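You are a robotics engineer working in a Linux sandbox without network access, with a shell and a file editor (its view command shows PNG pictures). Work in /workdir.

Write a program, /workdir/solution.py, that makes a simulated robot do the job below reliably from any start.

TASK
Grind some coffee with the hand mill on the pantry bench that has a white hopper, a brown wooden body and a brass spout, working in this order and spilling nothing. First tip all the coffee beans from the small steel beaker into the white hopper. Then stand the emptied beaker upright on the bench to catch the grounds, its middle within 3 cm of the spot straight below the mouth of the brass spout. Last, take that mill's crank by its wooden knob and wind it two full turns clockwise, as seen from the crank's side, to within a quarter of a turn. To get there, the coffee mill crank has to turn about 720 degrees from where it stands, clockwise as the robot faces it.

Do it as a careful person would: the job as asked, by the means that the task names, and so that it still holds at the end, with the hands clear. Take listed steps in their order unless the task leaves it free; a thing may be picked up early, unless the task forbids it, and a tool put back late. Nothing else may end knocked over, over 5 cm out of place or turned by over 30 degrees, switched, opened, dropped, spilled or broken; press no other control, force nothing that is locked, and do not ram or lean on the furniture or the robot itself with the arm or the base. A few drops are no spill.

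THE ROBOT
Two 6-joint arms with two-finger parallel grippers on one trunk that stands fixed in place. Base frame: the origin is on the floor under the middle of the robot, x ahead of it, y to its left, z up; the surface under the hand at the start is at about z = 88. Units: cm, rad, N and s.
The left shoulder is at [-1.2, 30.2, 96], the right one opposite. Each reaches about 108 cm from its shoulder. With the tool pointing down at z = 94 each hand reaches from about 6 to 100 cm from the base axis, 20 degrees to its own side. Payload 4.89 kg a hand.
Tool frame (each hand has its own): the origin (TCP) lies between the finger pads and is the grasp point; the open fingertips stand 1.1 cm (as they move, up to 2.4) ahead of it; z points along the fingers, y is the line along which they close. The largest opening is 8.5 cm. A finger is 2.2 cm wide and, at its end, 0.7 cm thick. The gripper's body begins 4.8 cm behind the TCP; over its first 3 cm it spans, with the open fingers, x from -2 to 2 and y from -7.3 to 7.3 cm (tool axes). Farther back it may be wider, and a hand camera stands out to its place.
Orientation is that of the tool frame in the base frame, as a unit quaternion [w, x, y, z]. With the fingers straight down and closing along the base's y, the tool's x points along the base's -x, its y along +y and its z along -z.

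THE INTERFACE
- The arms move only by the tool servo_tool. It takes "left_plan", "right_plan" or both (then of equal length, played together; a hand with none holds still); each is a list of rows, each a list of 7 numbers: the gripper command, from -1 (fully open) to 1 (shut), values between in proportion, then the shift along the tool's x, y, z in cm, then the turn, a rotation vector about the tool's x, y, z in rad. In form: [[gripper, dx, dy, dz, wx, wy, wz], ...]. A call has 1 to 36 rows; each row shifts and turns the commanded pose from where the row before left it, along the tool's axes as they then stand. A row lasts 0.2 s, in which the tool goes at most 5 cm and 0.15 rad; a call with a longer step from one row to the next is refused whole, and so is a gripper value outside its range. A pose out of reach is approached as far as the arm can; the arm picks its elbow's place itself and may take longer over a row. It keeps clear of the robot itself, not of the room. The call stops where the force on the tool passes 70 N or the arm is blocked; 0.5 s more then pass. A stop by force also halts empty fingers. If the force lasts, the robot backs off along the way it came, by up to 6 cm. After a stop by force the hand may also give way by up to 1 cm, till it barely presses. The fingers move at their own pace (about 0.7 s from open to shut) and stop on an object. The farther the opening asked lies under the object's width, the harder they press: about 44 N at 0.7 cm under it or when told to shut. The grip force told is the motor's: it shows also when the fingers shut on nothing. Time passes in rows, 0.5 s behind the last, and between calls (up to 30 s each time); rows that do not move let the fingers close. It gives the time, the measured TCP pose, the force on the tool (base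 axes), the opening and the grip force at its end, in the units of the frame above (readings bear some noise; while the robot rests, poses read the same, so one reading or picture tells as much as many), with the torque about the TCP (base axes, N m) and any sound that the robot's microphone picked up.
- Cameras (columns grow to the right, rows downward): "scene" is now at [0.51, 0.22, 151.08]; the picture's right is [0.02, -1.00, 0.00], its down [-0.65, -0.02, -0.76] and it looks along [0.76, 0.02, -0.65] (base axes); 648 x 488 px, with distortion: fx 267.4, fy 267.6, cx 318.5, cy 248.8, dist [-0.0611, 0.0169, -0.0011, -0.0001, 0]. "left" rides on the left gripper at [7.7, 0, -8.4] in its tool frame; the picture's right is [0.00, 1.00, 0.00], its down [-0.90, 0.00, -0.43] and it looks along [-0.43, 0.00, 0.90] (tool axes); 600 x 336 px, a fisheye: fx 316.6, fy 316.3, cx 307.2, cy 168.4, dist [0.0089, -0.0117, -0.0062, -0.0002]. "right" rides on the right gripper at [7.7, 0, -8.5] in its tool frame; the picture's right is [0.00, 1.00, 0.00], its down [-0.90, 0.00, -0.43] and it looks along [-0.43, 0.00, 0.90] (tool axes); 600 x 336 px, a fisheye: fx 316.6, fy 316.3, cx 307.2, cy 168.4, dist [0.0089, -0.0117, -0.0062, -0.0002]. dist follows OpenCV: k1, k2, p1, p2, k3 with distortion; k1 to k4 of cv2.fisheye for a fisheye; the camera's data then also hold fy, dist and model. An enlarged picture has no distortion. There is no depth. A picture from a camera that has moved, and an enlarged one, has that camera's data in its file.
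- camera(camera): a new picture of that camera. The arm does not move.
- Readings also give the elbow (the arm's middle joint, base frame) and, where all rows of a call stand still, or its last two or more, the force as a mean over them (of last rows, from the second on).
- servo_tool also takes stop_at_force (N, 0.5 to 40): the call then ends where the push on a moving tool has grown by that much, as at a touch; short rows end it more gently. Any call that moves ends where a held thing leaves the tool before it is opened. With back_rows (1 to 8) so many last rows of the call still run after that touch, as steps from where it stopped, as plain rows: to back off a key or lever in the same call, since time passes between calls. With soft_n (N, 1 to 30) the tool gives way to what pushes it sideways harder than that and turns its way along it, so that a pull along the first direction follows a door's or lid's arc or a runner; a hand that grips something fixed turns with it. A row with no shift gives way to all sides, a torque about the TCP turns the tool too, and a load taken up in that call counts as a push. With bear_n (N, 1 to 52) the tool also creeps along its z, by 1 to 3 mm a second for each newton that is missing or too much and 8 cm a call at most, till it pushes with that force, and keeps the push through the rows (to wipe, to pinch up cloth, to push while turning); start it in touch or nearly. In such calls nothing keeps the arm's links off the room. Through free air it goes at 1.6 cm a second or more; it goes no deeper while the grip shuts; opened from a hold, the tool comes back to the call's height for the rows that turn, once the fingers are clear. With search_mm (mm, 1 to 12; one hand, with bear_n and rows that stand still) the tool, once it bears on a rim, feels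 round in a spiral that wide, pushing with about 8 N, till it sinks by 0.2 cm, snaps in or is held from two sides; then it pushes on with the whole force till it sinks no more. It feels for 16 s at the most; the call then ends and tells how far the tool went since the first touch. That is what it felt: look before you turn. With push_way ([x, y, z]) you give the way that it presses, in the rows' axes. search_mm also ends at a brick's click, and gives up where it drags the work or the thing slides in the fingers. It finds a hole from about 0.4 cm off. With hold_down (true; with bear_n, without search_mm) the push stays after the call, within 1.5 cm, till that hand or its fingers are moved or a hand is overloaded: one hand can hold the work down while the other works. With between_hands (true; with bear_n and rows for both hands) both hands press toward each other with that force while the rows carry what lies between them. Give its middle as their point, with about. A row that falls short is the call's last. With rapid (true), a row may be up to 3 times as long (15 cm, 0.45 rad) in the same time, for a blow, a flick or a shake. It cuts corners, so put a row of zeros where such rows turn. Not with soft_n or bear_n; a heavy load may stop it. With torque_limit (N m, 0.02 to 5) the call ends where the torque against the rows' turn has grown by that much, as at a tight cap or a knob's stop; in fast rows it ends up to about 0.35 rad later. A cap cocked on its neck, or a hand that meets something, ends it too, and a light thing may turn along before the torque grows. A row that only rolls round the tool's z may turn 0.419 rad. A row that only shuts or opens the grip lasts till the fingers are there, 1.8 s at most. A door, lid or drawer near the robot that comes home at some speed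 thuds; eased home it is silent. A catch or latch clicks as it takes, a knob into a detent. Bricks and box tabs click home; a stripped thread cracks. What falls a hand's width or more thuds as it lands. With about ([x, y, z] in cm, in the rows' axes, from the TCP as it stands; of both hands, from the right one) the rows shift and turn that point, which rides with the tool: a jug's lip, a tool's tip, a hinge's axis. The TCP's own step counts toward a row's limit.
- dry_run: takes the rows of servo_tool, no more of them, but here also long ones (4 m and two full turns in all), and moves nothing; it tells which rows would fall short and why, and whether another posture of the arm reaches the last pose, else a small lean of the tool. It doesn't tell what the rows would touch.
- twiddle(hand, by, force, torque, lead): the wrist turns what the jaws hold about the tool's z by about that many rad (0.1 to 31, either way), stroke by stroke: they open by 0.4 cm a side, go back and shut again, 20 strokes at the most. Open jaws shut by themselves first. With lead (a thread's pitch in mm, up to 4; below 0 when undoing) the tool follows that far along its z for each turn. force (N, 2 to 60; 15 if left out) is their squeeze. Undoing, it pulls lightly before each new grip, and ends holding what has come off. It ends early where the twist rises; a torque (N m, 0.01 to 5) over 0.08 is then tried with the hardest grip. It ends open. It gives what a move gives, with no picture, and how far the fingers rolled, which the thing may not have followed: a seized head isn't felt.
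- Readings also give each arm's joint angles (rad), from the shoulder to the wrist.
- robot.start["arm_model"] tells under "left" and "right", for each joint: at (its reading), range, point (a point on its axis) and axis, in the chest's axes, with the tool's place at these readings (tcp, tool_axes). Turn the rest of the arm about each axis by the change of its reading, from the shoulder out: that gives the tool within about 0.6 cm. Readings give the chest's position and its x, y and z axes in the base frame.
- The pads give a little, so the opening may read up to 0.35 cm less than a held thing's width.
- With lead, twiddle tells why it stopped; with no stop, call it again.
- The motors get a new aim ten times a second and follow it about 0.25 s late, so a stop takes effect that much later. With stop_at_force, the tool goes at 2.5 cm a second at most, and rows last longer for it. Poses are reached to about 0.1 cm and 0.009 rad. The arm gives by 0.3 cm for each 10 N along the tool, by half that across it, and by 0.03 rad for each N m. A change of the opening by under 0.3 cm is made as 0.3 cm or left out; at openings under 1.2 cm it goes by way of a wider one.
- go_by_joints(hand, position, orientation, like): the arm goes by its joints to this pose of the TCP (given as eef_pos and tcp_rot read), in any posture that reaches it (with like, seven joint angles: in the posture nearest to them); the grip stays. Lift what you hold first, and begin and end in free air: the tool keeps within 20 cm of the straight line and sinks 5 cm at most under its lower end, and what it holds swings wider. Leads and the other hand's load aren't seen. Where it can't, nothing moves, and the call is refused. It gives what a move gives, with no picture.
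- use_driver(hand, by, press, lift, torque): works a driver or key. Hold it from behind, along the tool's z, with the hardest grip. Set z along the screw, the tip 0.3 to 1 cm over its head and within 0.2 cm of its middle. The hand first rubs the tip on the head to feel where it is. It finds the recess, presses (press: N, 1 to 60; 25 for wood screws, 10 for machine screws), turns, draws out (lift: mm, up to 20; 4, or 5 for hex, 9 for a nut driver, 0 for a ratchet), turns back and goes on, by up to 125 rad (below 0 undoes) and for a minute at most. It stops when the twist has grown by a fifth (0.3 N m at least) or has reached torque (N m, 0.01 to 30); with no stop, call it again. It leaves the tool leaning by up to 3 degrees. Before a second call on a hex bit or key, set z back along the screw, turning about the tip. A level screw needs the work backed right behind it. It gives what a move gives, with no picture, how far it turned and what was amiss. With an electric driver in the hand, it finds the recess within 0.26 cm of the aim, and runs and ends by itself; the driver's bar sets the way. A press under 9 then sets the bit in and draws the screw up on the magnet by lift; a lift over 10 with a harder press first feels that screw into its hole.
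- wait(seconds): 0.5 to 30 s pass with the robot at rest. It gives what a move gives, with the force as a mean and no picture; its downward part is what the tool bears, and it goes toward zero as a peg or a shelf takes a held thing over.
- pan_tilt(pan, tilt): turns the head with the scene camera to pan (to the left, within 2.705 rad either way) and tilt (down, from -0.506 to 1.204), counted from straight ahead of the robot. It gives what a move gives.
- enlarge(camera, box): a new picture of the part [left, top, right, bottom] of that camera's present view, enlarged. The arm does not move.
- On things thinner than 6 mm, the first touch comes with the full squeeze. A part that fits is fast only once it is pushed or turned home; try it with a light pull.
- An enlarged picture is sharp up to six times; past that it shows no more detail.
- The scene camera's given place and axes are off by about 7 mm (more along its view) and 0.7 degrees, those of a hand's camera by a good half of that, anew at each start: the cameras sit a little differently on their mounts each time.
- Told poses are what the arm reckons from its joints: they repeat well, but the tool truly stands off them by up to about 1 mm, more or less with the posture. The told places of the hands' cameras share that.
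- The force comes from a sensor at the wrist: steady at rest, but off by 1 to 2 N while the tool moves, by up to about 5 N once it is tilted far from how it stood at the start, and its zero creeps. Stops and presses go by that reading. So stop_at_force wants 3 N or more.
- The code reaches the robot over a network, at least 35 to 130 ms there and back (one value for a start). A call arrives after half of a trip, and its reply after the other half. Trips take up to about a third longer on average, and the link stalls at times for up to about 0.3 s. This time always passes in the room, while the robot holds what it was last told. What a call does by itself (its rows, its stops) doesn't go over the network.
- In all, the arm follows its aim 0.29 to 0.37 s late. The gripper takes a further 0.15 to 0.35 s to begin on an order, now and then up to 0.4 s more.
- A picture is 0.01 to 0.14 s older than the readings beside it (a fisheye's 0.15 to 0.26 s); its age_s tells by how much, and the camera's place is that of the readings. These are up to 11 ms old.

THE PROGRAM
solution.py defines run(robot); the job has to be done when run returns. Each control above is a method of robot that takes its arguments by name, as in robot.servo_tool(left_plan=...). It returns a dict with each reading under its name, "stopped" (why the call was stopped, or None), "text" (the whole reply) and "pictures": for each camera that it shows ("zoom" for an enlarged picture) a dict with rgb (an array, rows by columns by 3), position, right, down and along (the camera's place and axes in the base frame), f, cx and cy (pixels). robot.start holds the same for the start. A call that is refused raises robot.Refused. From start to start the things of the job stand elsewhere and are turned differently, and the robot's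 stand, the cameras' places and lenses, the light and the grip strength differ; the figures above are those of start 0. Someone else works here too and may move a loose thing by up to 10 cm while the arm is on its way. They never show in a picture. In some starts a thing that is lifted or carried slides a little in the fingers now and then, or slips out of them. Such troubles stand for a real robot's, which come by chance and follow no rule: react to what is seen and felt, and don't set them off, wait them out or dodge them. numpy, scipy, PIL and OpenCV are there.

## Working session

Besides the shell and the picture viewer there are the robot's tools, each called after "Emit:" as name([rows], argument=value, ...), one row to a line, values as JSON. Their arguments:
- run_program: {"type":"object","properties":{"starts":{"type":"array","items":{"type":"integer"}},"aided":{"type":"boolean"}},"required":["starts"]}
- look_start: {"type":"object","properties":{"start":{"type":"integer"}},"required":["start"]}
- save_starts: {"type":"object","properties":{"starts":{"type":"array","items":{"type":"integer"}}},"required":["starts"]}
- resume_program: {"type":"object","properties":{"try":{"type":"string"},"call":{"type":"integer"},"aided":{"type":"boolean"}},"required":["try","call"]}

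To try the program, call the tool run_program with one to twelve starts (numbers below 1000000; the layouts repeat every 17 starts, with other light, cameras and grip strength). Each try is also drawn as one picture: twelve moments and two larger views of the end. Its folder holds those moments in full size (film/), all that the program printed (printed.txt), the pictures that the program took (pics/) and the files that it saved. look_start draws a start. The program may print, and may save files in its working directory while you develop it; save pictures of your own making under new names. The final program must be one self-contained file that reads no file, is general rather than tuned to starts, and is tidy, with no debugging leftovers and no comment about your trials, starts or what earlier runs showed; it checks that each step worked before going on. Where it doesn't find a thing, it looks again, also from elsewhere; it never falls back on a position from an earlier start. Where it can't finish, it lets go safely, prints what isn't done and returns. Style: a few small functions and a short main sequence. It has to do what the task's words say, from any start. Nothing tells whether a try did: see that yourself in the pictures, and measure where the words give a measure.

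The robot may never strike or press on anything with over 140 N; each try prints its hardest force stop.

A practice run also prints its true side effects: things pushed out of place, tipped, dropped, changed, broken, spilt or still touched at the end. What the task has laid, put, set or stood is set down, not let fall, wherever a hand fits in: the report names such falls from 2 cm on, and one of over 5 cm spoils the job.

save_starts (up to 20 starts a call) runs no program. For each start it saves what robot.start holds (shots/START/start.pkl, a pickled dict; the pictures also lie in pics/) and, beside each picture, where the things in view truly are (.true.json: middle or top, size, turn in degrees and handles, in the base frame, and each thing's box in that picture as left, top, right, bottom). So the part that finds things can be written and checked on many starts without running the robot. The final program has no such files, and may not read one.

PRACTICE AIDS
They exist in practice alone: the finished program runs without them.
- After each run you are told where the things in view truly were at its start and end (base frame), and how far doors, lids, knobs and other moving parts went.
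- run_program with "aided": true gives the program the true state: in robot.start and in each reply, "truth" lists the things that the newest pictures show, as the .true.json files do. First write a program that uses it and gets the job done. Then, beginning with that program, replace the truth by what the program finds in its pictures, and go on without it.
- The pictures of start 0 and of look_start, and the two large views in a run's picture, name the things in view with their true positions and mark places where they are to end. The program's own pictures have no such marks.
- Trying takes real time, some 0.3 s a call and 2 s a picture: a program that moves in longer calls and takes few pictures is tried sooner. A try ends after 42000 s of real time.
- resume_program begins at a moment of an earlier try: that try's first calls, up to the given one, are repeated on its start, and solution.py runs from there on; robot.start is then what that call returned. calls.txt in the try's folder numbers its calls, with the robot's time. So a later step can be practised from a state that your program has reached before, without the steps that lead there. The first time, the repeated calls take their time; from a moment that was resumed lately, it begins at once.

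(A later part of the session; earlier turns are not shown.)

View /workdir/pics/m0.png

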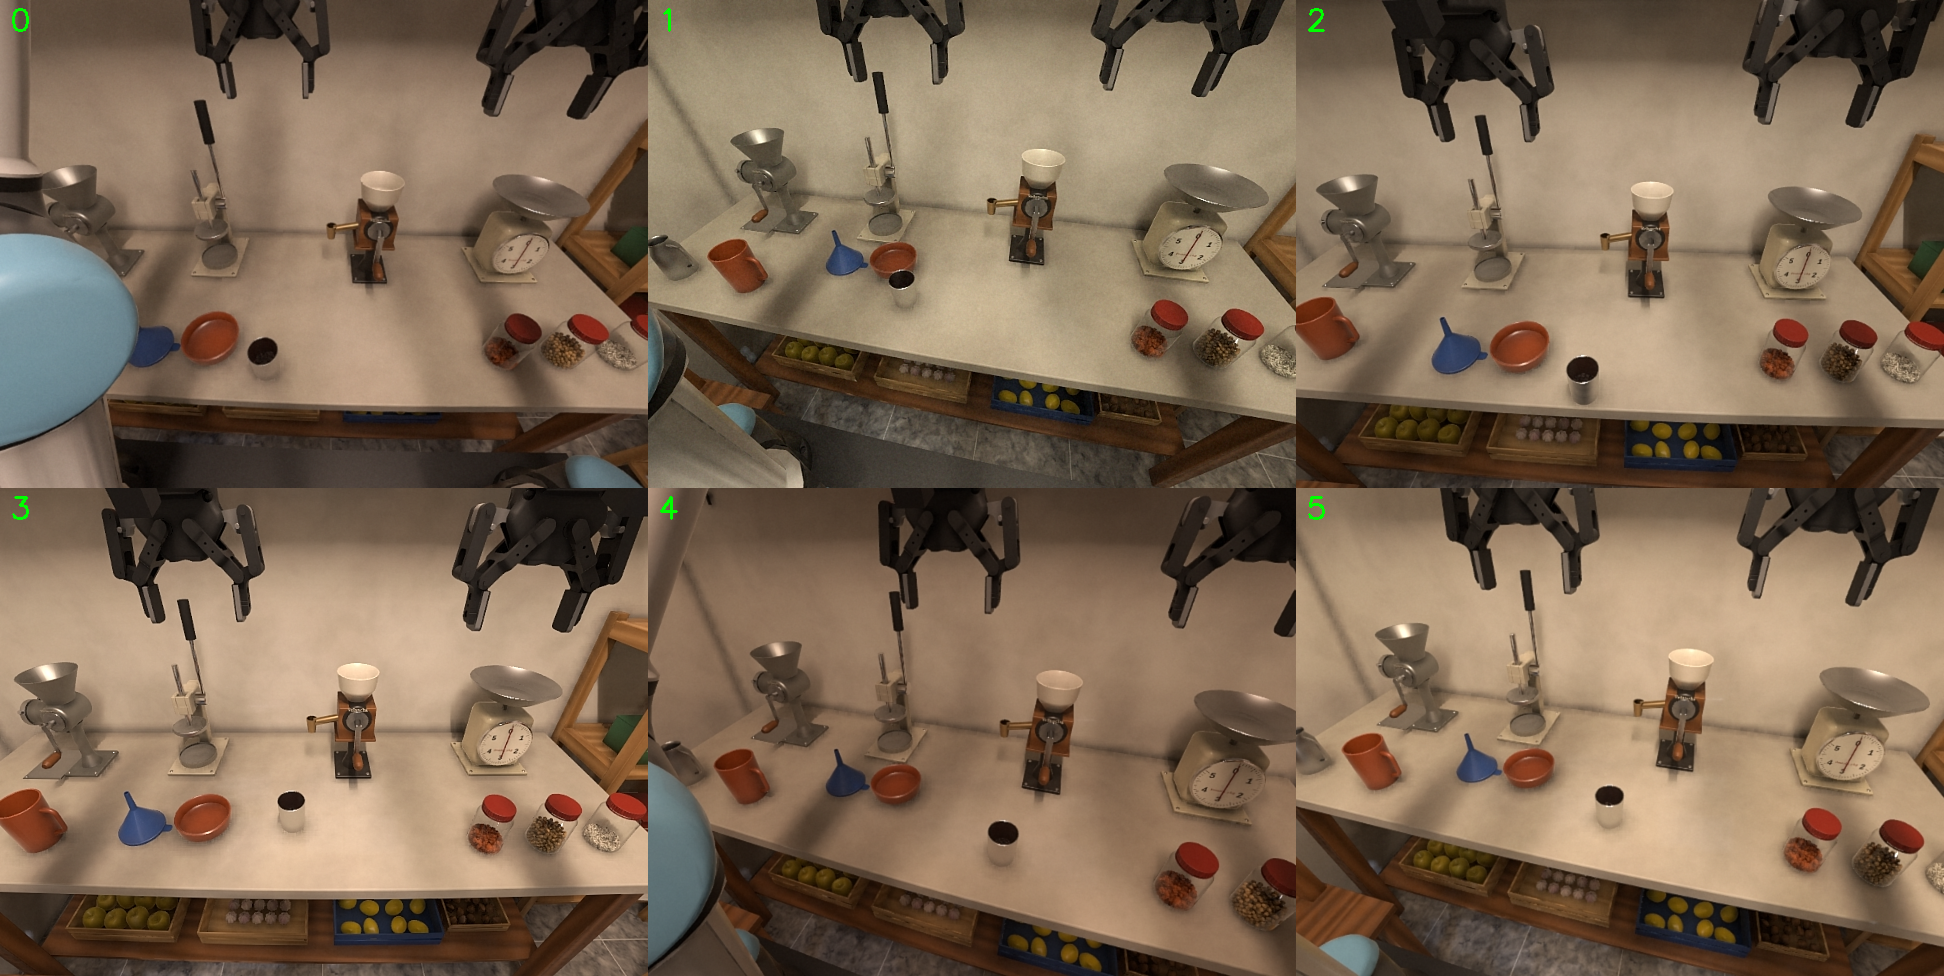

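View /workdir/pics/m1.png

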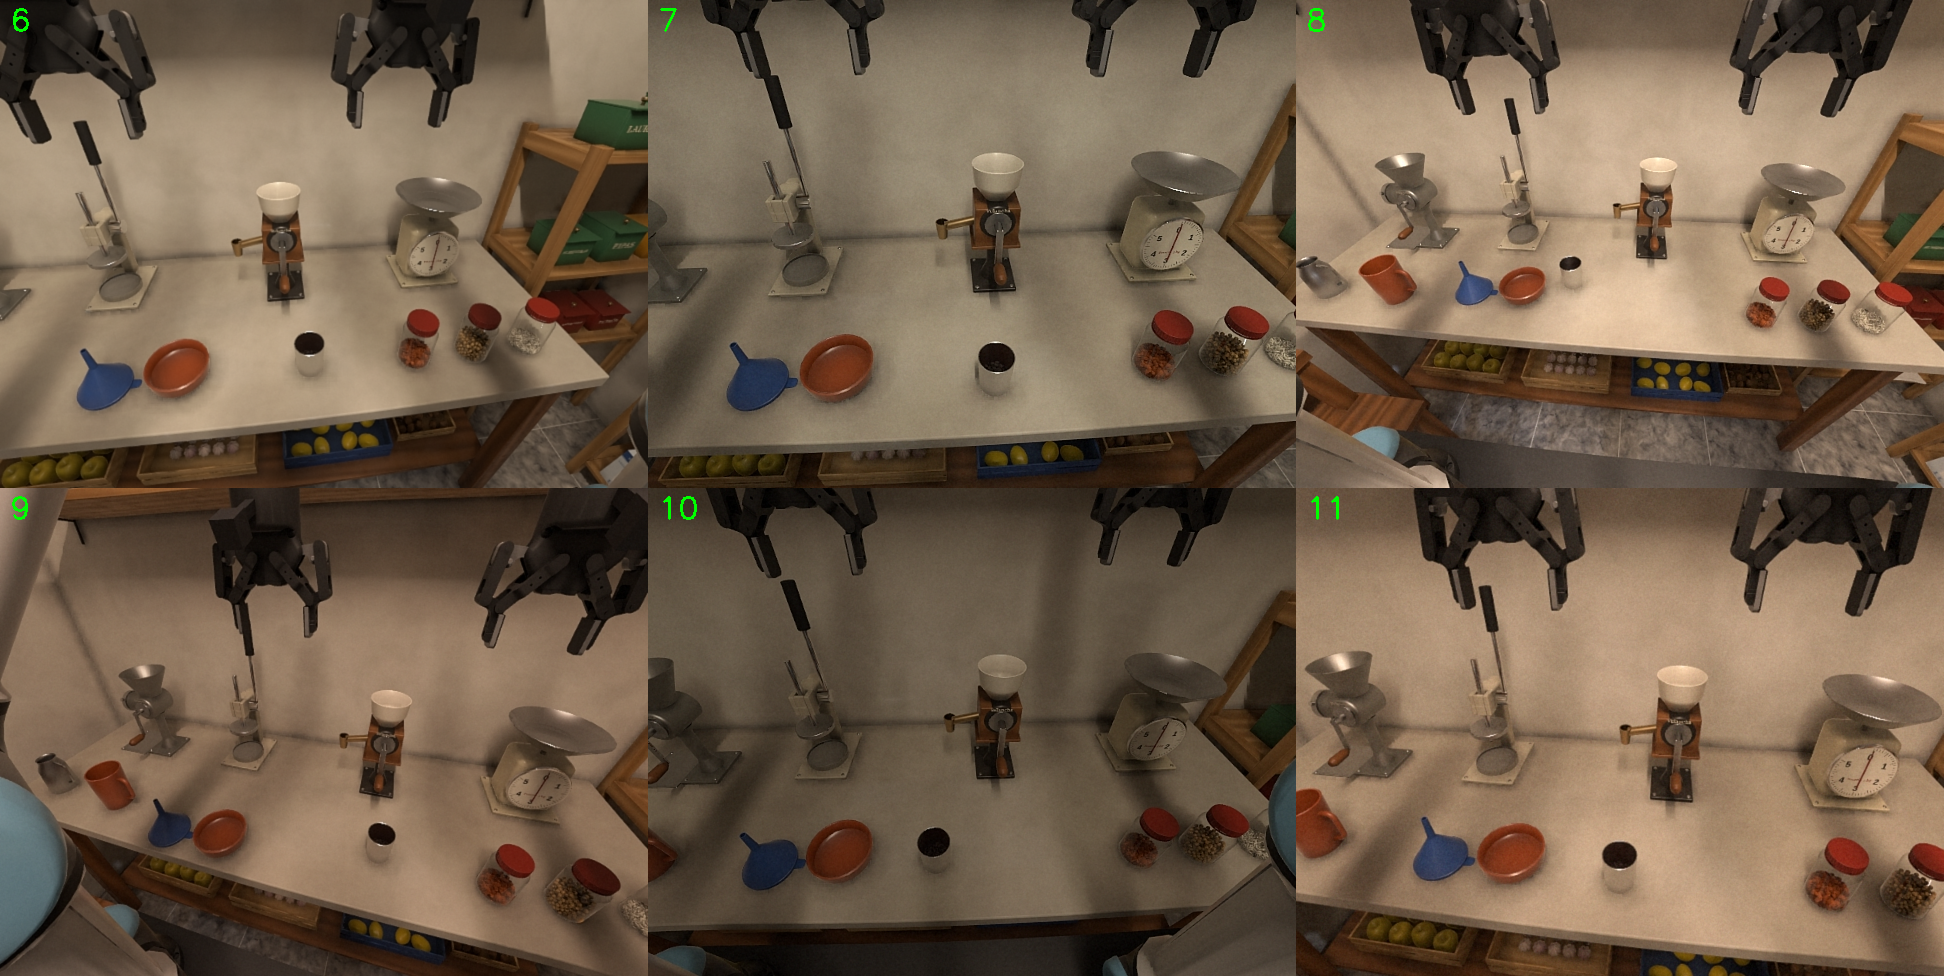

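View /workdir/pics/m2.png

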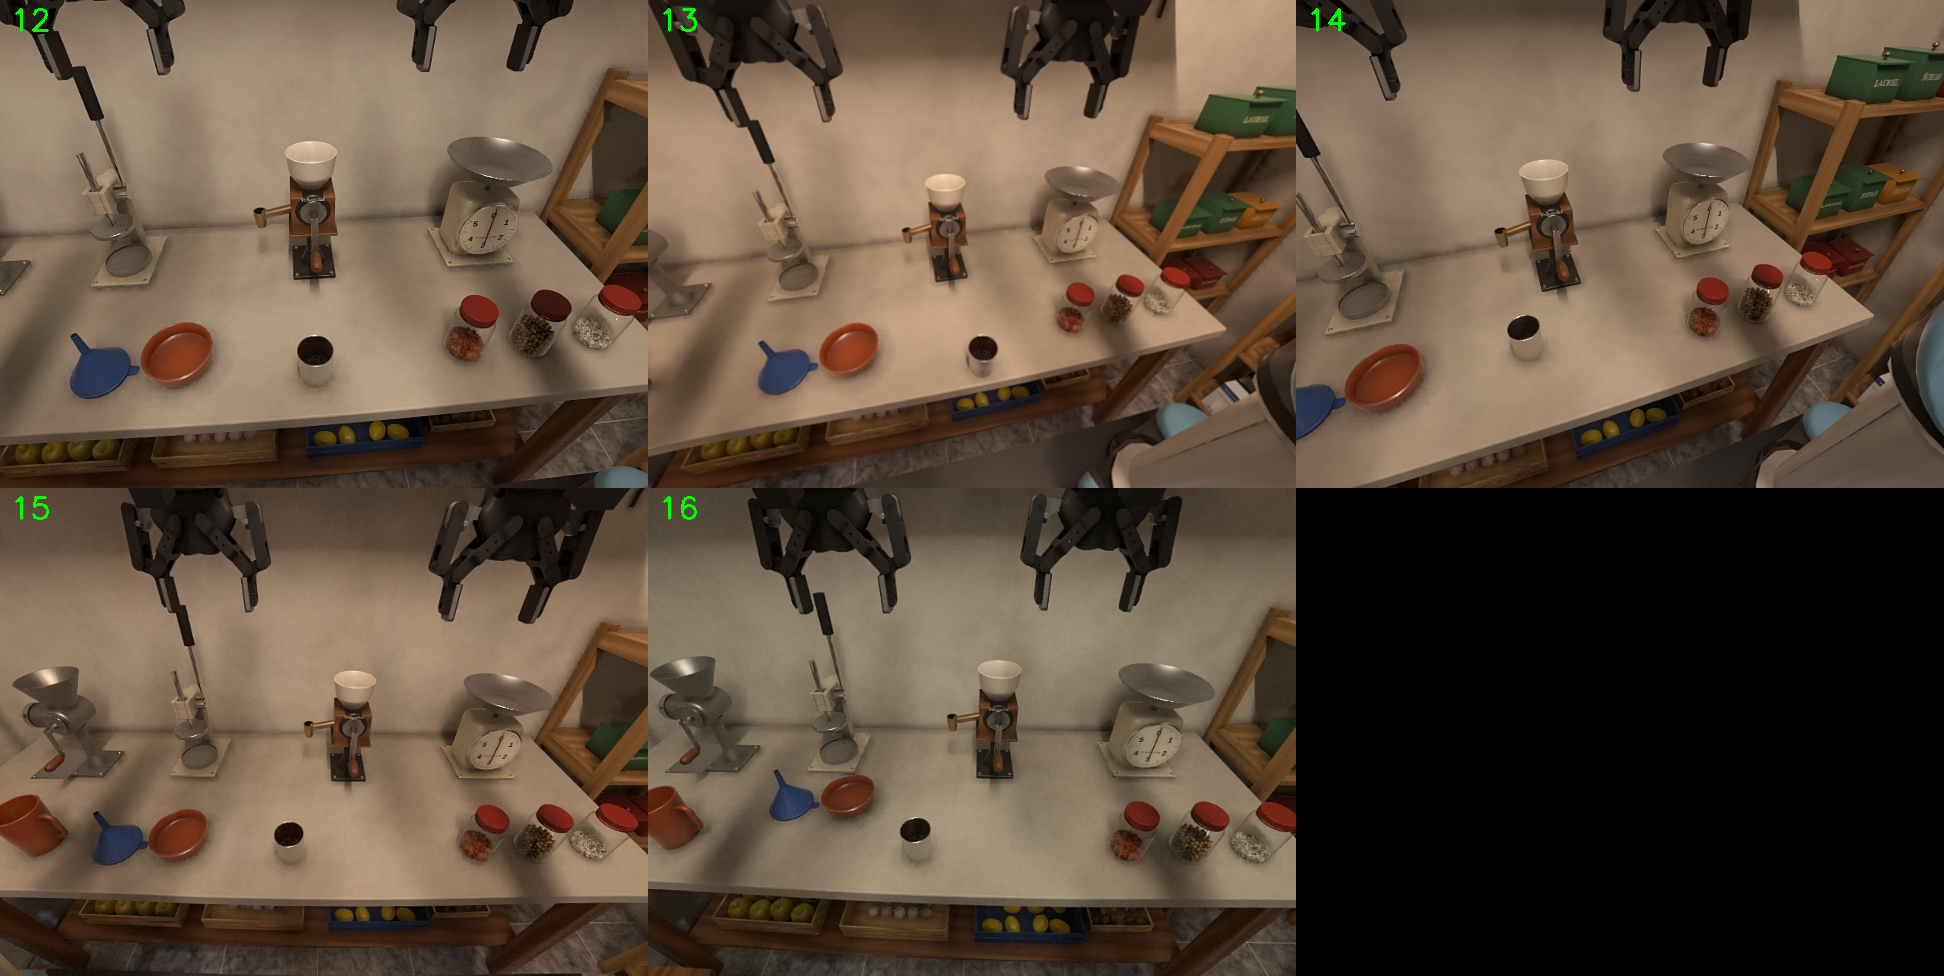

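```bash
cd /workdir; python3 -c "
import pickle,numpy as np,json
np.set_printoptions(precision=2,suppress=True,linewidth=200)
for i in range(17):
    d=pickle.load(open(f'shots/{i}/start.pkl','rb'))
    t=json.load(open(f'shots/{i}/pics/000_scene.true.json'))['things']
    b=np.array(t[0]['centre'][:2]); m=np.array([t[1]['centre'][0],t[3]['pivot'][1]])
    print(i,'beaker',b,'mill',m,'rel',b-m,'L',d['left_eef_pos'],d['left_tcp_rot'],'R',d['right_eef_pos'],d['right_tcp_rot'],d['head pan, tilt'],d['chest position'])
    print('    ',d['left_joint angles'],d['right_joint angles'],d['pictures']['scene']['f'],d['pictures']['scene']['position'],d['pictures']['left']['f'],d['pictures']['left']['rgb'].shape)
"
```

```text
0 beaker [30.6 12.5] mill [ 65. -15.] rel [-34.4  27.5] L [38.18, 6.8, 144.96] [0.0, 0.0, 1.0, 0.0] R [31.9, -22.13, 145.04] [0.002, -0.001, 1.0, 0.001] [0.023, 0.702] [-0.02, -0.01, 95.99]
     [0.546, 0.38, 0.0, 0.157, 0.538, 1.571, 0.546] [0.23, -0.105, 0.0, 0.766, 0.665, 1.571, 0.23] 267.4 [  0.51   0.22 151.08] 316.6 (336, 600, 3)
1 beaker [47.8 27. ] mill [75. -5.] rel [-27.2  32. ] L [35.5, 15.7, 145.0] [0.001, 0.0, 1.0, 0.0] R [36.99, -11.68, 144.98] [0.0, -0.001, 1.0, 0.0] [0.18, 0.707] [0.02, -0.02, 96.0]
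     [0.382, 0.068, 0.0, 0.599, 0.668, 1.571, 0.382] [0.461, 0.183, 0.0, 0.461, 0.642, 1.571, 0.459] 290.2 [  0.34   1.63 151.03] 316.6 (336, 600, 3)
2 beaker [41.7  9.5] mill [80. -5.] rel [-38.3  14.5] L [35.18, 16.35, 144.99] [0.0, 0.0, 1.0, 0.0] R [34.9, -16.93, 147.31] [0.001, 0.001, 1.0, 0.002] [0.049, 0.579] [-0.02, -0.02, 95.97]
     [0.37, 0.051, 0.0, 0.618, 0.67, 1.571, 0.37] [0.354, 0.119, 0.0, 0.438, 0.559, 1.567, 0.356] 321.5 [  0.97   0.47 152.22] 316.6 (336, 600, 3)
3 beaker [56.2  7.1] mill [ 80. -10.] rel [-23.8  17.1] L [36.54, 13.02, 144.98] [0.0, 0.0, 1.0, 0.0] R [33.22, -20.02, 144.98] [0.0, 0.0, 1.0, 0.0] [0.002, 0.588] [0.0, -0.02, 96.01]
     [0.435, 0.143, 0.0, 0.51, 0.653, 1.571, 0.435] [0.286, -0.047, 0.0, 0.716, 0.67, 1.571, 0.286] 317.4 [  0.95   0.02 152.14] 316.6 (336, 600, 3)
4 beaker [45.  7.] mill [75.  0.] rel [-30.   7.] L [36.01, 14.48, 144.97] [0.0, -0.001, 1.0, 0.0] R [36.27, -13.75, 145.0] [0.001, -0.001, 1.0, 0.0] [0.281, 0.6] [-0.0, 0.01, 96.01]
     [0.407, 0.103, 0.0, 0.56, 0.661, 1.571, 0.408] [0.421, 0.12, 0.0, 0.538, 0.66, 1.571, 0.419] 314.9 [  0.54   2.64 152.02] 316.6 (336, 600, 3)
5 beaker [51.6 14.2] mill [80.  0.] rel [-28.4  14.2] L [33.99, 18.66, 145.06] [0.001, 0.001, 1.0, -0.001] R [37.77, -8.94, 144.95] [0.0, -0.001, 1.0, 0.0] [0.232, 0.627] [-0.0, -0.01, 96.0]
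     [0.318, -0.012, 0.0, 0.681, 0.672, 1.569, 0.314] [0.51, 0.276, 0.0, 0.326, 0.604, 1.571, 0.508] 323.6 [  0.57   2.16 151.77] 316.6 (336, 600, 3)
6 beaker [45.5 -4.7] mill [75.  0.] rel [-29.5  -4.7] L [34.4, 17.98, 145.04] [0.001, -0.001, 1.0, 0.0] R [36.11, -14.13, 144.96] [0.0, -0.001, 1.0, 0.0] [-0.124, 0.599] [0.01, 0.02, 95.99]
     [0.333, 0.007, 0.0, 0.661, 0.672, 1.571, 0.335] [0.414, 0.11, 0.0, 0.552, 0.661, 1.571, 0.414] 310.8 [  0.85  -1.17 152.04] 316.6 (336, 600, 3)
7 beaker [38.3 -7.1] mill [ 70. -10.] rel [-31.7   2.9] L [36.63, 12.87, 144.94] [-0.001, 0.0, 1.0, 0.0] R [34.22, -18.24, 144.96] [0.0, -0.001, 1.0, 0.0] [-0.054, 0.644] [0.02, 0.0, 96.01]
     [0.438, 0.148, 0.0, 0.504, 0.653, 1.571, 0.438] [0.328, -0.002, 0.0, 0.674, 0.674, 1.571, 0.326] 348.7 [  0.74  -0.51 151.61] 316.6 (336, 600, 3)
8 beaker [60.1 20.3] mill [80. -5.] rel [-19.9  25.3] L [34.69, 17.35, 144.95] [0.0, 0.0, 1.0, 0.0] R [35.19, -16.19, 144.99] [0.0, 0.0, 1.0, 0.0] [0.084, 0.67] [0.01, 0.01, 95.99]
     [0.347, 0.023, 0.0, 0.649, 0.672, 1.571, 0.347] [0.374, 0.054, 0.0, 0.616, 0.67, 1.571, 0.374] 271.2 [  0.61   0.78 151.37] 316.6 (336, 600, 3)
9 beaker [43.  -2.2] mill [70.  0.] rel [-27.   -2.2] L [34.62, 17.55, 144.96] [0.0, -0.001, 1.0, 0.0] R [36.27, -13.83, 144.95] [0.0, 0.0, 1.0, 0.0] [0.257, 0.576] [0.01, 0.01, 96.01]
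     [0.342, 0.019, 0.0, 0.653, 0.672, 1.569, 0.344] [0.419, 0.119, 0.0, 0.541, 0.66, 1.571, 0.419] 266.5 [  0.68   2.44 152.26] 316.6 (336, 600, 3)
10 beaker [30.2  5.8] mill [ 60. -10.] rel [-29.8  15.8] L [35.59, 15.47, 145.0] [0.0, 0.0, 1.0, 0.0] R [41.17, -23.56, 144.99] [0.0, 0.0, 1.0, 0.0] [-0.033, 0.714] [-0.01, -0.0, 96.0]
     [0.387, 0.075, 0.0, 0.592, 0.667, 1.571, 0.387] [0.14, 0.073, 0.0, 0.593, 0.667, 1.571, 0.14] 287.4 [  0.45  -0.29 150.97] 316.6 (336, 600, 3)
11 beaker [44.2  5.7] mill [75. -5.] rel [-30.8  10.7] L [35.57, 15.48, 144.95] [0.0, -0.001, 1.0, 0.0] R [36.77, -12.64, 144.89] [0.0, -0.001, 1.0, 0.0] [0.115, 0.592] [-0.01, 0.03, 95.99]
     [0.387, 0.075, 0.0, 0.593, 0.668, 1.571, 0.387] [0.442, 0.155, 0.0, 0.497, 0.653, 1.571, 0.44] 357.8 [  0.88   1.1  152.1 ] 316.6 (336, 600, 3)
12 beaker [36.6 -3.3] mill [70. -5.] rel [-33.4   1.7] L [35.75, 15.05, 145.0] [0.0, 0.0, 1.0, 0.0] R [34.25, -18.38, 144.95] [0.001, -0.001, 1.0, -0.002] [-0.077, 0.7] [0.01, -0.0, 96.01]
     [0.396, 0.087, 0.0, 0.578, 0.665, 1.571, 0.396] [0.326, -0.003, 0.0, 0.679, 0.674, 1.574, 0.325] 348.4 [  0.49  -0.7  151.09] 316.6 (336, 600, 3)
13 beaker [ 32.5 -12.4] mill [ 70. -10.] rel [-37.5  -2.4] L [36.82, 12.29, 144.94] [0.0, 0.0, 1.0, 0.0] R [33.29, -19.85, 145.0] [0.001, -0.001, 1.0, 0.0] [-0.209, 0.667] [-0.0, -0.01, 96.0]
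     [0.449, 0.166, 0.0, 0.485, 0.649, 1.571, 0.449] [0.291, -0.044, 0.0, 0.714, 0.672, 1.571, 0.288] 266.8 [  0.46  -1.93 151.4 ] 316.6 (336, 600, 3)
14 beaker [46.  1.] mill [ 70. -10.] rel [-24.  11.] L [37.02, 11.66, 144.94] [-0.001, -0.001, 1.0, 0.0] R [32.7, -20.79, 144.96] [-0.001, -0.001, 1.0, 0.0] [-0.325, 0.658] [-0.01, 0.0, 96.01]
     [0.461, 0.185, 0.0, 0.456, 0.641, 1.571, 0.461] [0.265, -0.068, 0.0, 0.737, 0.667, 1.571, 0.265] 325.7 [  0.21  -2.97 151.47] 316.6 (336, 600, 3)
15 beaker [38.6  6.1] mill [ 70. -10.] rel [-31.4  16.1] L [36.63, 12.53, 144.98] [-0.001, 0.001, 1.0, 0.0] R [33.69, -19.31, 144.98] [0.002, -0.002, 1.0, 0.0] [0.007, 0.627] [0.0, 0.01, 96.0]
     [0.445, 0.159, 0.0, 0.49, 0.648, 1.569, 0.443] [0.304, -0.031, 0.0, 0.703, 0.675, 1.571, 0.3] 278.6 [  0.81   0.08 151.76] 316.6 (336, 600, 3)
16 beaker [43.2 13.7] mill [75. -5.] rel [-31.8  18.7] L [35.7, 15.23, 145.0] [0.0, -0.001, 1.0, 0.0] R [37.19, -10.95, 144.95] [0.0, -0.001, 1.0, 0.0] [0.016, 0.627] [0.01, -0.01, 96.0]
     [0.393, 0.082, 0.0, 0.583, 0.665, 1.571, 0.393] [0.473, 0.204, 0.0, 0.431, 0.635, 1.571, 0.473] 313.7 [  0.82   0.15 151.77] 316.6 (336, 600, 3)
```

```bash
mkdir -p /workdir/dev; cd /workdir; cat > solution.py <<'EOF'
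import numpy as np, pickle
def run(robot):
    s=robot.start
    print(s.keys())
    t={x['name']:x for x in s['truth']} if isinstance(s['truth'],list) else s['truth']
    print(t)
    b=t['coffee mill']['box']
    r=robot.enlarge(camera='scene',box=[b[0]-30,b[1]-10,b[2]+30,b[3]+10])
    print(r['text']); print({k:(v if k!='rgb' else v.shape) for k,v in r['pictures']['zoom'].items()})
    r=robot.enlarge(camera='scene',box=[230,320,300,390])
    r=robot.enlarge(camera='right',box=[280,140,440,336])
    r=robot.enlarge(camera='left',box=[300,0,380,60])
    r=robot.pan_tilt(pan=0,tilt=1.2)
    print(r['text'], r['pictures'].keys())
    r=robot.camera(camera='scene')
    r=robot.pan_tilt(pan=0,tilt=0.1)
    r=robot.dry_run(left_plan=[[-1,0,0,30,0,0,0],[-1,0,0,0,0,-1.2,0]])
    print(r)
    r=robot.servo_tool(left_plan=[[-1,0,0,1,0,0,0]])
    print(r['text'], r['pictures'].keys())
EOF
```

```text
(no output)
```

Emit:
run_program(starts=[0], aided=true)

```text
start 0: the program crashed; ended at 0 s after 0 calls; force stops 0; side effects: none; picture: runs/002_start0/film.png
truly, at the start (base frame, cm): beaker of coffee beans middle [30.6, 12.5, 92.3], turned -118.0 degrees; coffee mill middle [65.0, -10.8, 104.0], turned -90.0 degrees; coffee mill spout top [65.0, -2.3, 88.0], turned -90.0 degrees; coffee mill crank middle [54.3, -15.0, 102.2], turned to 0.0 degrees (shut 0.0, open 360.0)
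truly, at the end (base frame, cm): beaker of coffee beans middle [30.6, 12.5, 92.3], turned -118.0 degrees; coffee mill middle [65.0, -10.8, 104.0], turned -90.0 degrees; coffee mill spout top [65.0, -2.3, 88.0], turned -90.0 degrees; coffee mill crank middle [54.3, -15.0, 102.2], turned to 0.0 degrees (shut 0.0, open 360.0)
truly, parts that move: coffee mill crank turns from 0 (shut) to 360 (open) degrees: 0 at the start, 0 to 0 on the way, 0 at the end
dict_keys(['stopped', 'text', 'clock', 'left_eef_pos', 'left_tcp_rot', 'left_ft_force', 'left_moment', 'left_opening', 'left_grip_force', 'left_joint angles', 'left_elbow', 'right_eef_pos', 'right_tcp_rot', 'right_ft_force', 'right_moment', 'right_opening', 'right_grip_force', 'right_joint angles', 'right_elbow', 'chest position', 'chest axes', 'head pan, tilt', 'truth', 'pictures', 'arm_model'])
{'beaker of coffee beans': {'name': 'beaker of coffee beans', 'centre': [30.6, 12.5, 92.3], 'size': [6.8, 6.6, 8.5], 'yaw': -118.0, 'tilt': 0, 'foot_top_z': [88.0, 96.5]}, 'coffee mill': {'name': 'coffee mill', 'centre': [65.0, -10.8, 104.0], 'size': [19.9, 13.0, 32.0], 'yaw': -90.0, 'tilt': 0, 'foot_top_z': [88.0, 120.0]}, 'coffee mill spout': {'name': 'coffee mill spout', 'top': [65.0, -2.3, 88.0], 'size': [11.0, 12.0], 'yaw': -90.0}, 'coffee mill crank': {'name': 'coffee mill crank', 'centre': [54.3, -15.0, 102.2], 'handles': [[52.5, -15.0, 99.5]], 'moves': 'turns', 'axis': [1.0, 0.0, 0.0], 'pivot': [59.3, -15.0, 108.0], 'now': 0.0, 'shut_open': [0.0, 360.0]}}
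Traceback (most recent call last):
  File "solution.py", line 7, in run
    b=t['coffee mill']['box']
      ~~~~~~~~~~~~~~~~^^^^^^^
KeyError: 'box'
```

```bash
cd /workdir; sed -i "s/b=t\['coffee mill'\]\['box'\]/b=[326,171,405,284]/; /print(s.keys())/d; /print(t)/d" solution.py
```

```text
(no output)
```

Emit:
run_program(starts=[0], aided=true)

```text
start 0: the program ran to its end; ended at 5 s after 9 calls; force stops 0; side effects: none; picture: runs/003_start0/film.png
truly, at the start (base frame, cm): beaker of coffee beans middle [30.6, 12.5, 92.3], turned -118.0 degrees; coffee mill middle [65.0, -10.8, 104.0], turned -90.0 degrees; coffee mill spout top [65.0, -2.3, 88.0], turned -90.0 degrees; coffee mill crank middle [54.3, -15.0, 102.2], turned to 0.0 degrees (shut 0.0, open 360.0)
truly, at the end (base frame, cm): beaker of coffee beans middle [30.6, 12.5, 92.3], turned -118.0 degrees; coffee mill middle [65.0, -10.8, 104.0], turned -90.0 degrees; coffee mill spout top [65.0, -2.3, 88.0], turned -90.0 degrees; coffee mill crank middle [54.3, -15.0, 102.2], turned to 0.0 degrees (shut 0.0, open 360.0); jar of bottled tomatoes middle [66.4, 2.1, 174.2], turned -86.0 degrees; jar of bottled tomatoes middle [66.4, 20.8, 174.2], turned -87.0 degrees
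truly, parts that move: coffee mill crank turns from 0 (shut) to 360 (open) degrees: 0 at the start, 0 to 0 on the way, 0 at the end
has an f, cx and cy of its own
{'position': array([  0.51,   0.22, 151.08]), 'right': array([ 0.0235, -0.9997,  0.    ]), 'down': array([-0.6452, -0.0152, -0.7639]), 'along': array([ 0.7637,  0.0179, -0.6454]), 'f': 966.2, 'cx': 150.7, 'cy': 321.8, 'age_s': 0.049, 'rgb': (488, 648, 3)}
clock: 1.7
left_eef_pos: [38.18, 6.78, 144.96]
left_tcp_rot: [0.0, 0.0, 1.0, 0.0]
left_ft_force: [-0.1, 0.1, 0.0]
left_moment: [-0.02, -0.02, 0.01]
left_opening: 8.51
left_grip_force: 0.1
left_joint angles: [0.546, 0.38, 0.0, 0.157, 0.538, 1.571, 0.546]
left_elbow: [19.1, 33.19, 135.5]
right_eef_pos: [31.89, -22.14, 145.04]
right_tcp_rot: [0.002, -0.001, 1.0, 0.001]
right_ft_force: [-0.1, 0.0, 0.1]
right_moment: [0.0, -0.02, 0.0]
right_opening: 8.51
right_grip_force: 0.1
right_joint angles: [0.23, -0.105, 0.0, 0.766, 0.665, 1.571, 0.23]
right_elbow: [1.5, -42.28, 138.31]
chest position: [-0.02, -0.01, 95.99]
chest axes: [[1.0, 0.0, 0.0], [0.0, 1.0, 0.0], [0.0, 0.0, 1.0]]
head pan, tilt: [0.0, 1.199] dict_keys([])
{'stopped': None, 'text': 'every row is in reach', 'every row is in reach': '', 'truth': [{'name': 'beaker of coffee beans', 'centre': [30.6, 12.5, 92.3], 'size': [6.8, 6.6, 8.5], 'yaw': -118.0, 'tilt': 0, 'foot_top_z': [88.0, 96.5]}, {'name': 'coffee mill', 'centre': [65.0, -10.8, 104.0], 'size': [19.9, 13.0, 32.0], 'yaw': -90.0, 'tilt': 0, 'foot_top_z': [88.0, 120.0]}, {'name': 'coffee mill spout', 'top': [65.0, -2.3, 88.0], 'size': [11.0, 12.0], 'yaw': -90.0}, {'name': 'coffee mill crank', 'centre': [54.3, -15.0, 102.2], 'handles': [[52.5, -15.0, 99.5]], 'moves': 'turns', 'axis': [1.0, 0.0, 0.0], 'pivot': [59.3, -15.0, 108.0], 'now': 0.0, 'shut_open':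 [0.0, 360.0]}], 'pictures': {}}
clock: 4.5
left_eef_pos: [38.14, 6.8, 144.0]
left_tcp_rot: [0.0, -0.001, 1.0, 0.0]
left_ft_force: [0.6, 0.1, 0.2]
left_moment: [0.0, 0.1, 0.0]
left_opening: 8.51
left_grip_force: 0.1
left_joint angles: [0.546, 0.302, 0.0, 0.33, 0.632, 1.571, 0.546]
left_elbow: [16.38, 34.9, 136.6]
right_eef_pos: [31.88, -22.1, 145.05]
right_tcp_rot: [0.002, -0.001, 1.0, 0.001]
right_ft_force: [1.5, -0.2, 0.4]
right_moment: [0.03, 0.2, 0.02]
right_opening: 8.51
right_grip_force: 0.1
right_joint angles: [0.23, -0.105, 0.0, 0.764, 0.665, 1.569, 0.229]
right_elbow: [1.59, -42.3, 138.31]
left joints allow a turn about the tool's z of: [3.491, -2.443]
chest position: [-0.03, -0.0, 95.99]
chest axes: [[1.0, 0.0, 0.0001], [0.0, 1.0, -0.0001], [-0.0001, 0.0001, 1.0]]
head pan, tilt: [0.0, 0.098] dict_keys([])
```

```bash
cd /workdir; ls -R runs/003_start0; cat runs/003_start0/calls.txt
```

```text
runs/003_start0:
calls.txt
film
film.png
pics
printed.txt
solution.py

runs/003_start0/film:
00_0s.png
01_0s.png
02_0s.png
03_2s.png
04_2s.png
05_2s.png
06_2s.png
07_2s.png
08_2s.png
09_5s.png
10_5s.png
11_5s.png

runs/003_start0/pics:
000_left.json
000_left.png
000_right.json
000_right.png
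000_scene.json
000_scene.png
001_zoom.json
001_zoom.png
002_zoom.json
002_zoom.png
003_zoom.json
003_zoom.png
004_zoom.json
004_zoom.png
006_scene.json
006_scene.png
1 0.1 s enlarge
2 0.1 s enlarge
3 0.2 s enlarge
4 0.3 s enlarge
5 1.7 s pan_tilt
6 1.7 s camera
7 3.5 s pan_tilt
8 3.6 s dry_run
9 4.5 s servo_tool
```

View /workdir/runs/003_start0/film.png

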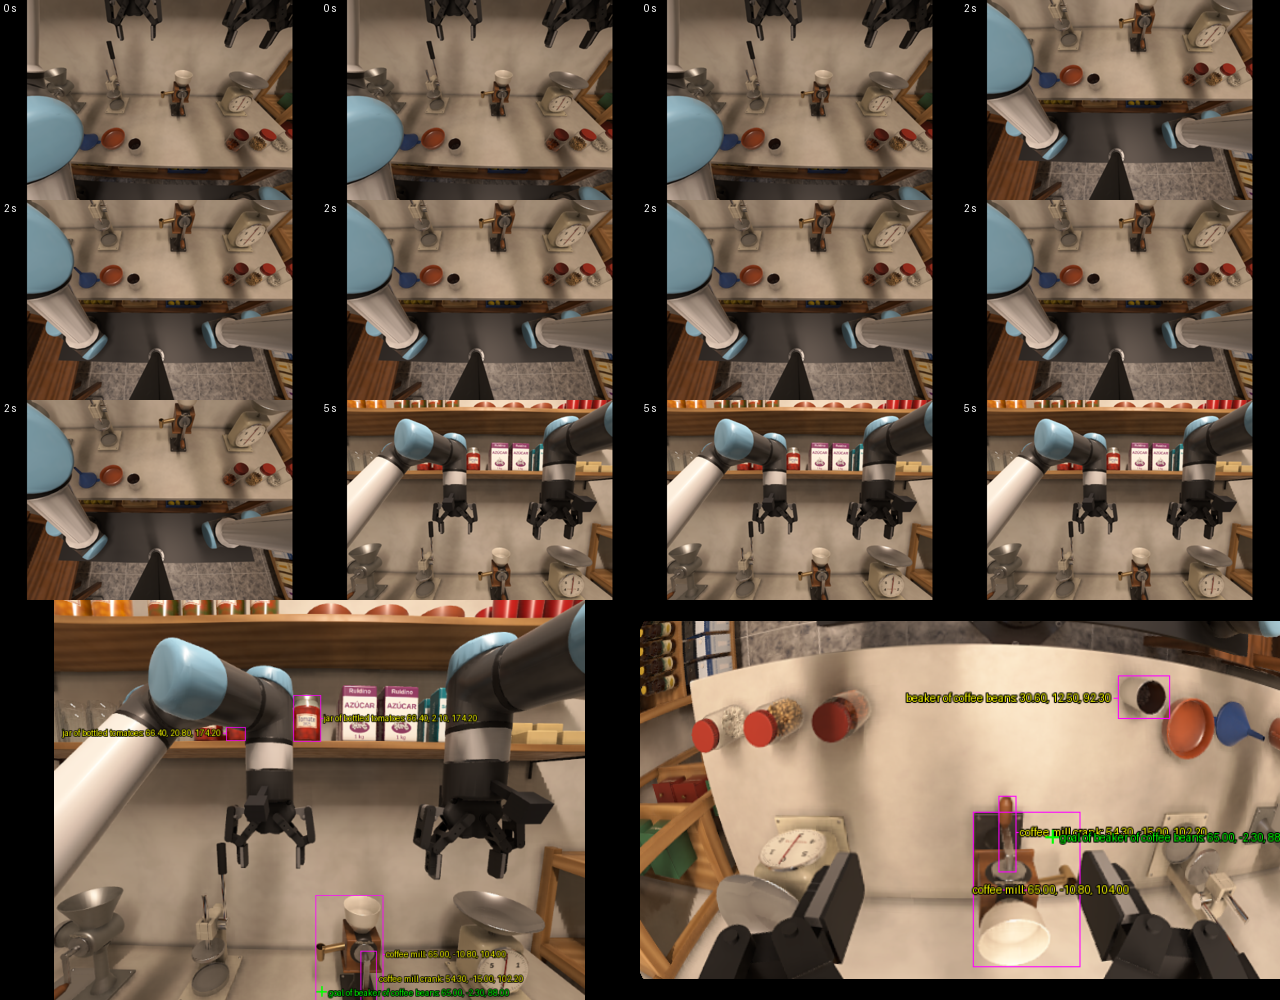

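```bash
cd /workdir; python3 -c "
import cv2,numpy as np
p='runs/003_start0/pics/'
ims=[cv2.imread(p+f) for f in ['001_zoom.png','002_zoom.png','003_zoom.png','004_zoom.png','006_scene.png']]
print([i.shape for i in ims])
c=np.zeros((976,1944,3),np.uint8)
for k,i in enumerate(ims):
    y,x=(k//3)*488,(k%3)*648
    c[y:y+i.shape[0],x:x+i.shape[1]]=i
cv2.imwrite('pics/a.png',c)
"; cat runs/003_start0/pics/00[1-4]_zoom.json
```

```text
[(488, 648, 3), (488, 648, 3), (600, 600, 3), (600, 600, 3), (488, 648, 3)]
{"position": [0.51, 0.22, 151.08], "right": [0.0235, -0.9997, 0.0], "down": [-0.6452, -0.0152, -0.7639], "along": [0.7637, 0.0179, -0.6454], "f": 966.2, "cx": 150.7, "cy": 321.8, "age_s": 0.049}{"position": [0.51, 0.22, 151.08], "right": [0.0234, -0.9997, 0.0], "down": [-0.6452, -0.0151, -0.7639], "along": [0.7637, 0.0179, -0.6454], "f": 1784.1, "cx": 688.2, "cy": -477.3, "age_s": 0.042}{"position": [24.15, -22.15, 153.46], "right": [-0.0017, 1.0, 0.003], "down": [0.9008, 0.0002, 0.4343], "along": [0.4343, 0.0034, -0.9008], "f": 829.5, "cx": 133.2, "cy": 79.1, "age_s": 0.197}{"position": [30.57, 6.78, 153.43], "right": [-0.0007, 1.0, 0.0016], "down": [0.9021, -0.0001, 0.4314], "along": [0.4314, 0.0017, -0.9021], "f": 2111.6, "cx": 52.6, "cy": 1309.7, "age_s": 0.179}Traceback (most recent call last):
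  File "<string>", line 9, in <module>
    c[y:y+i.shape[0],x:x+i.shape[1]]=i
    ~^^^^^^^^^^^^^^^^^^^^^^^^^^^^^^^
ValueError: could not broadcast input array from shape (600,600,3) into shape (488,600,3)
```

View /workdir/pics/a.png

```text
The path /workdir/pics/a.png does not exist. Please provide a valid path.
```

```bash
cd /workdir; cat > dev/mont.py <<'EOF'
import cv2,numpy as np,sys
def mont(ims,out,cols=3,scale=1.0):
    ims=[cv2.imread(i) if isinstance(i,str) else i for i in ims]
    if scale!=1: ims=[cv2.resize(i,None,fx=scale,fy=scale,interpolation=cv2.INTER_AREA if scale<1 else cv2.INTER_CUBIC) for i in ims]
    W=max(i.shape[1] for i in ims); rows=[]
    for r in range(0,len(ims),cols):
        s=ims[r:r+cols]; H=max(i.shape[0] for i in s)
        c=np.zeros((H,W*min(cols,len(ims)),3),np.uint8)
        for k,i in enumerate(s): c[:i.shape[0],k*W:k*W+i.shape[1]]=i
        rows.append(c)
    cv2.imwrite(out,np.vstack(rows))
if __name__=='__main__':
    ims=[]
    for f in sys.argv[3:]:
        i=cv2.imread(f); cv2.putText(i,f.split('/')[-1][:-4],(4,14),0,0.45,(0,255,0),1); ims.append(i)
    mont(ims,'/workdir/pics/a.png',int(sys.argv[1]),float(sys.argv[2]))
EOF
python3 dev/mont.py 3 1 runs/003_start0/pics/00[1-6]*.png
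```

```text
(no output)
```

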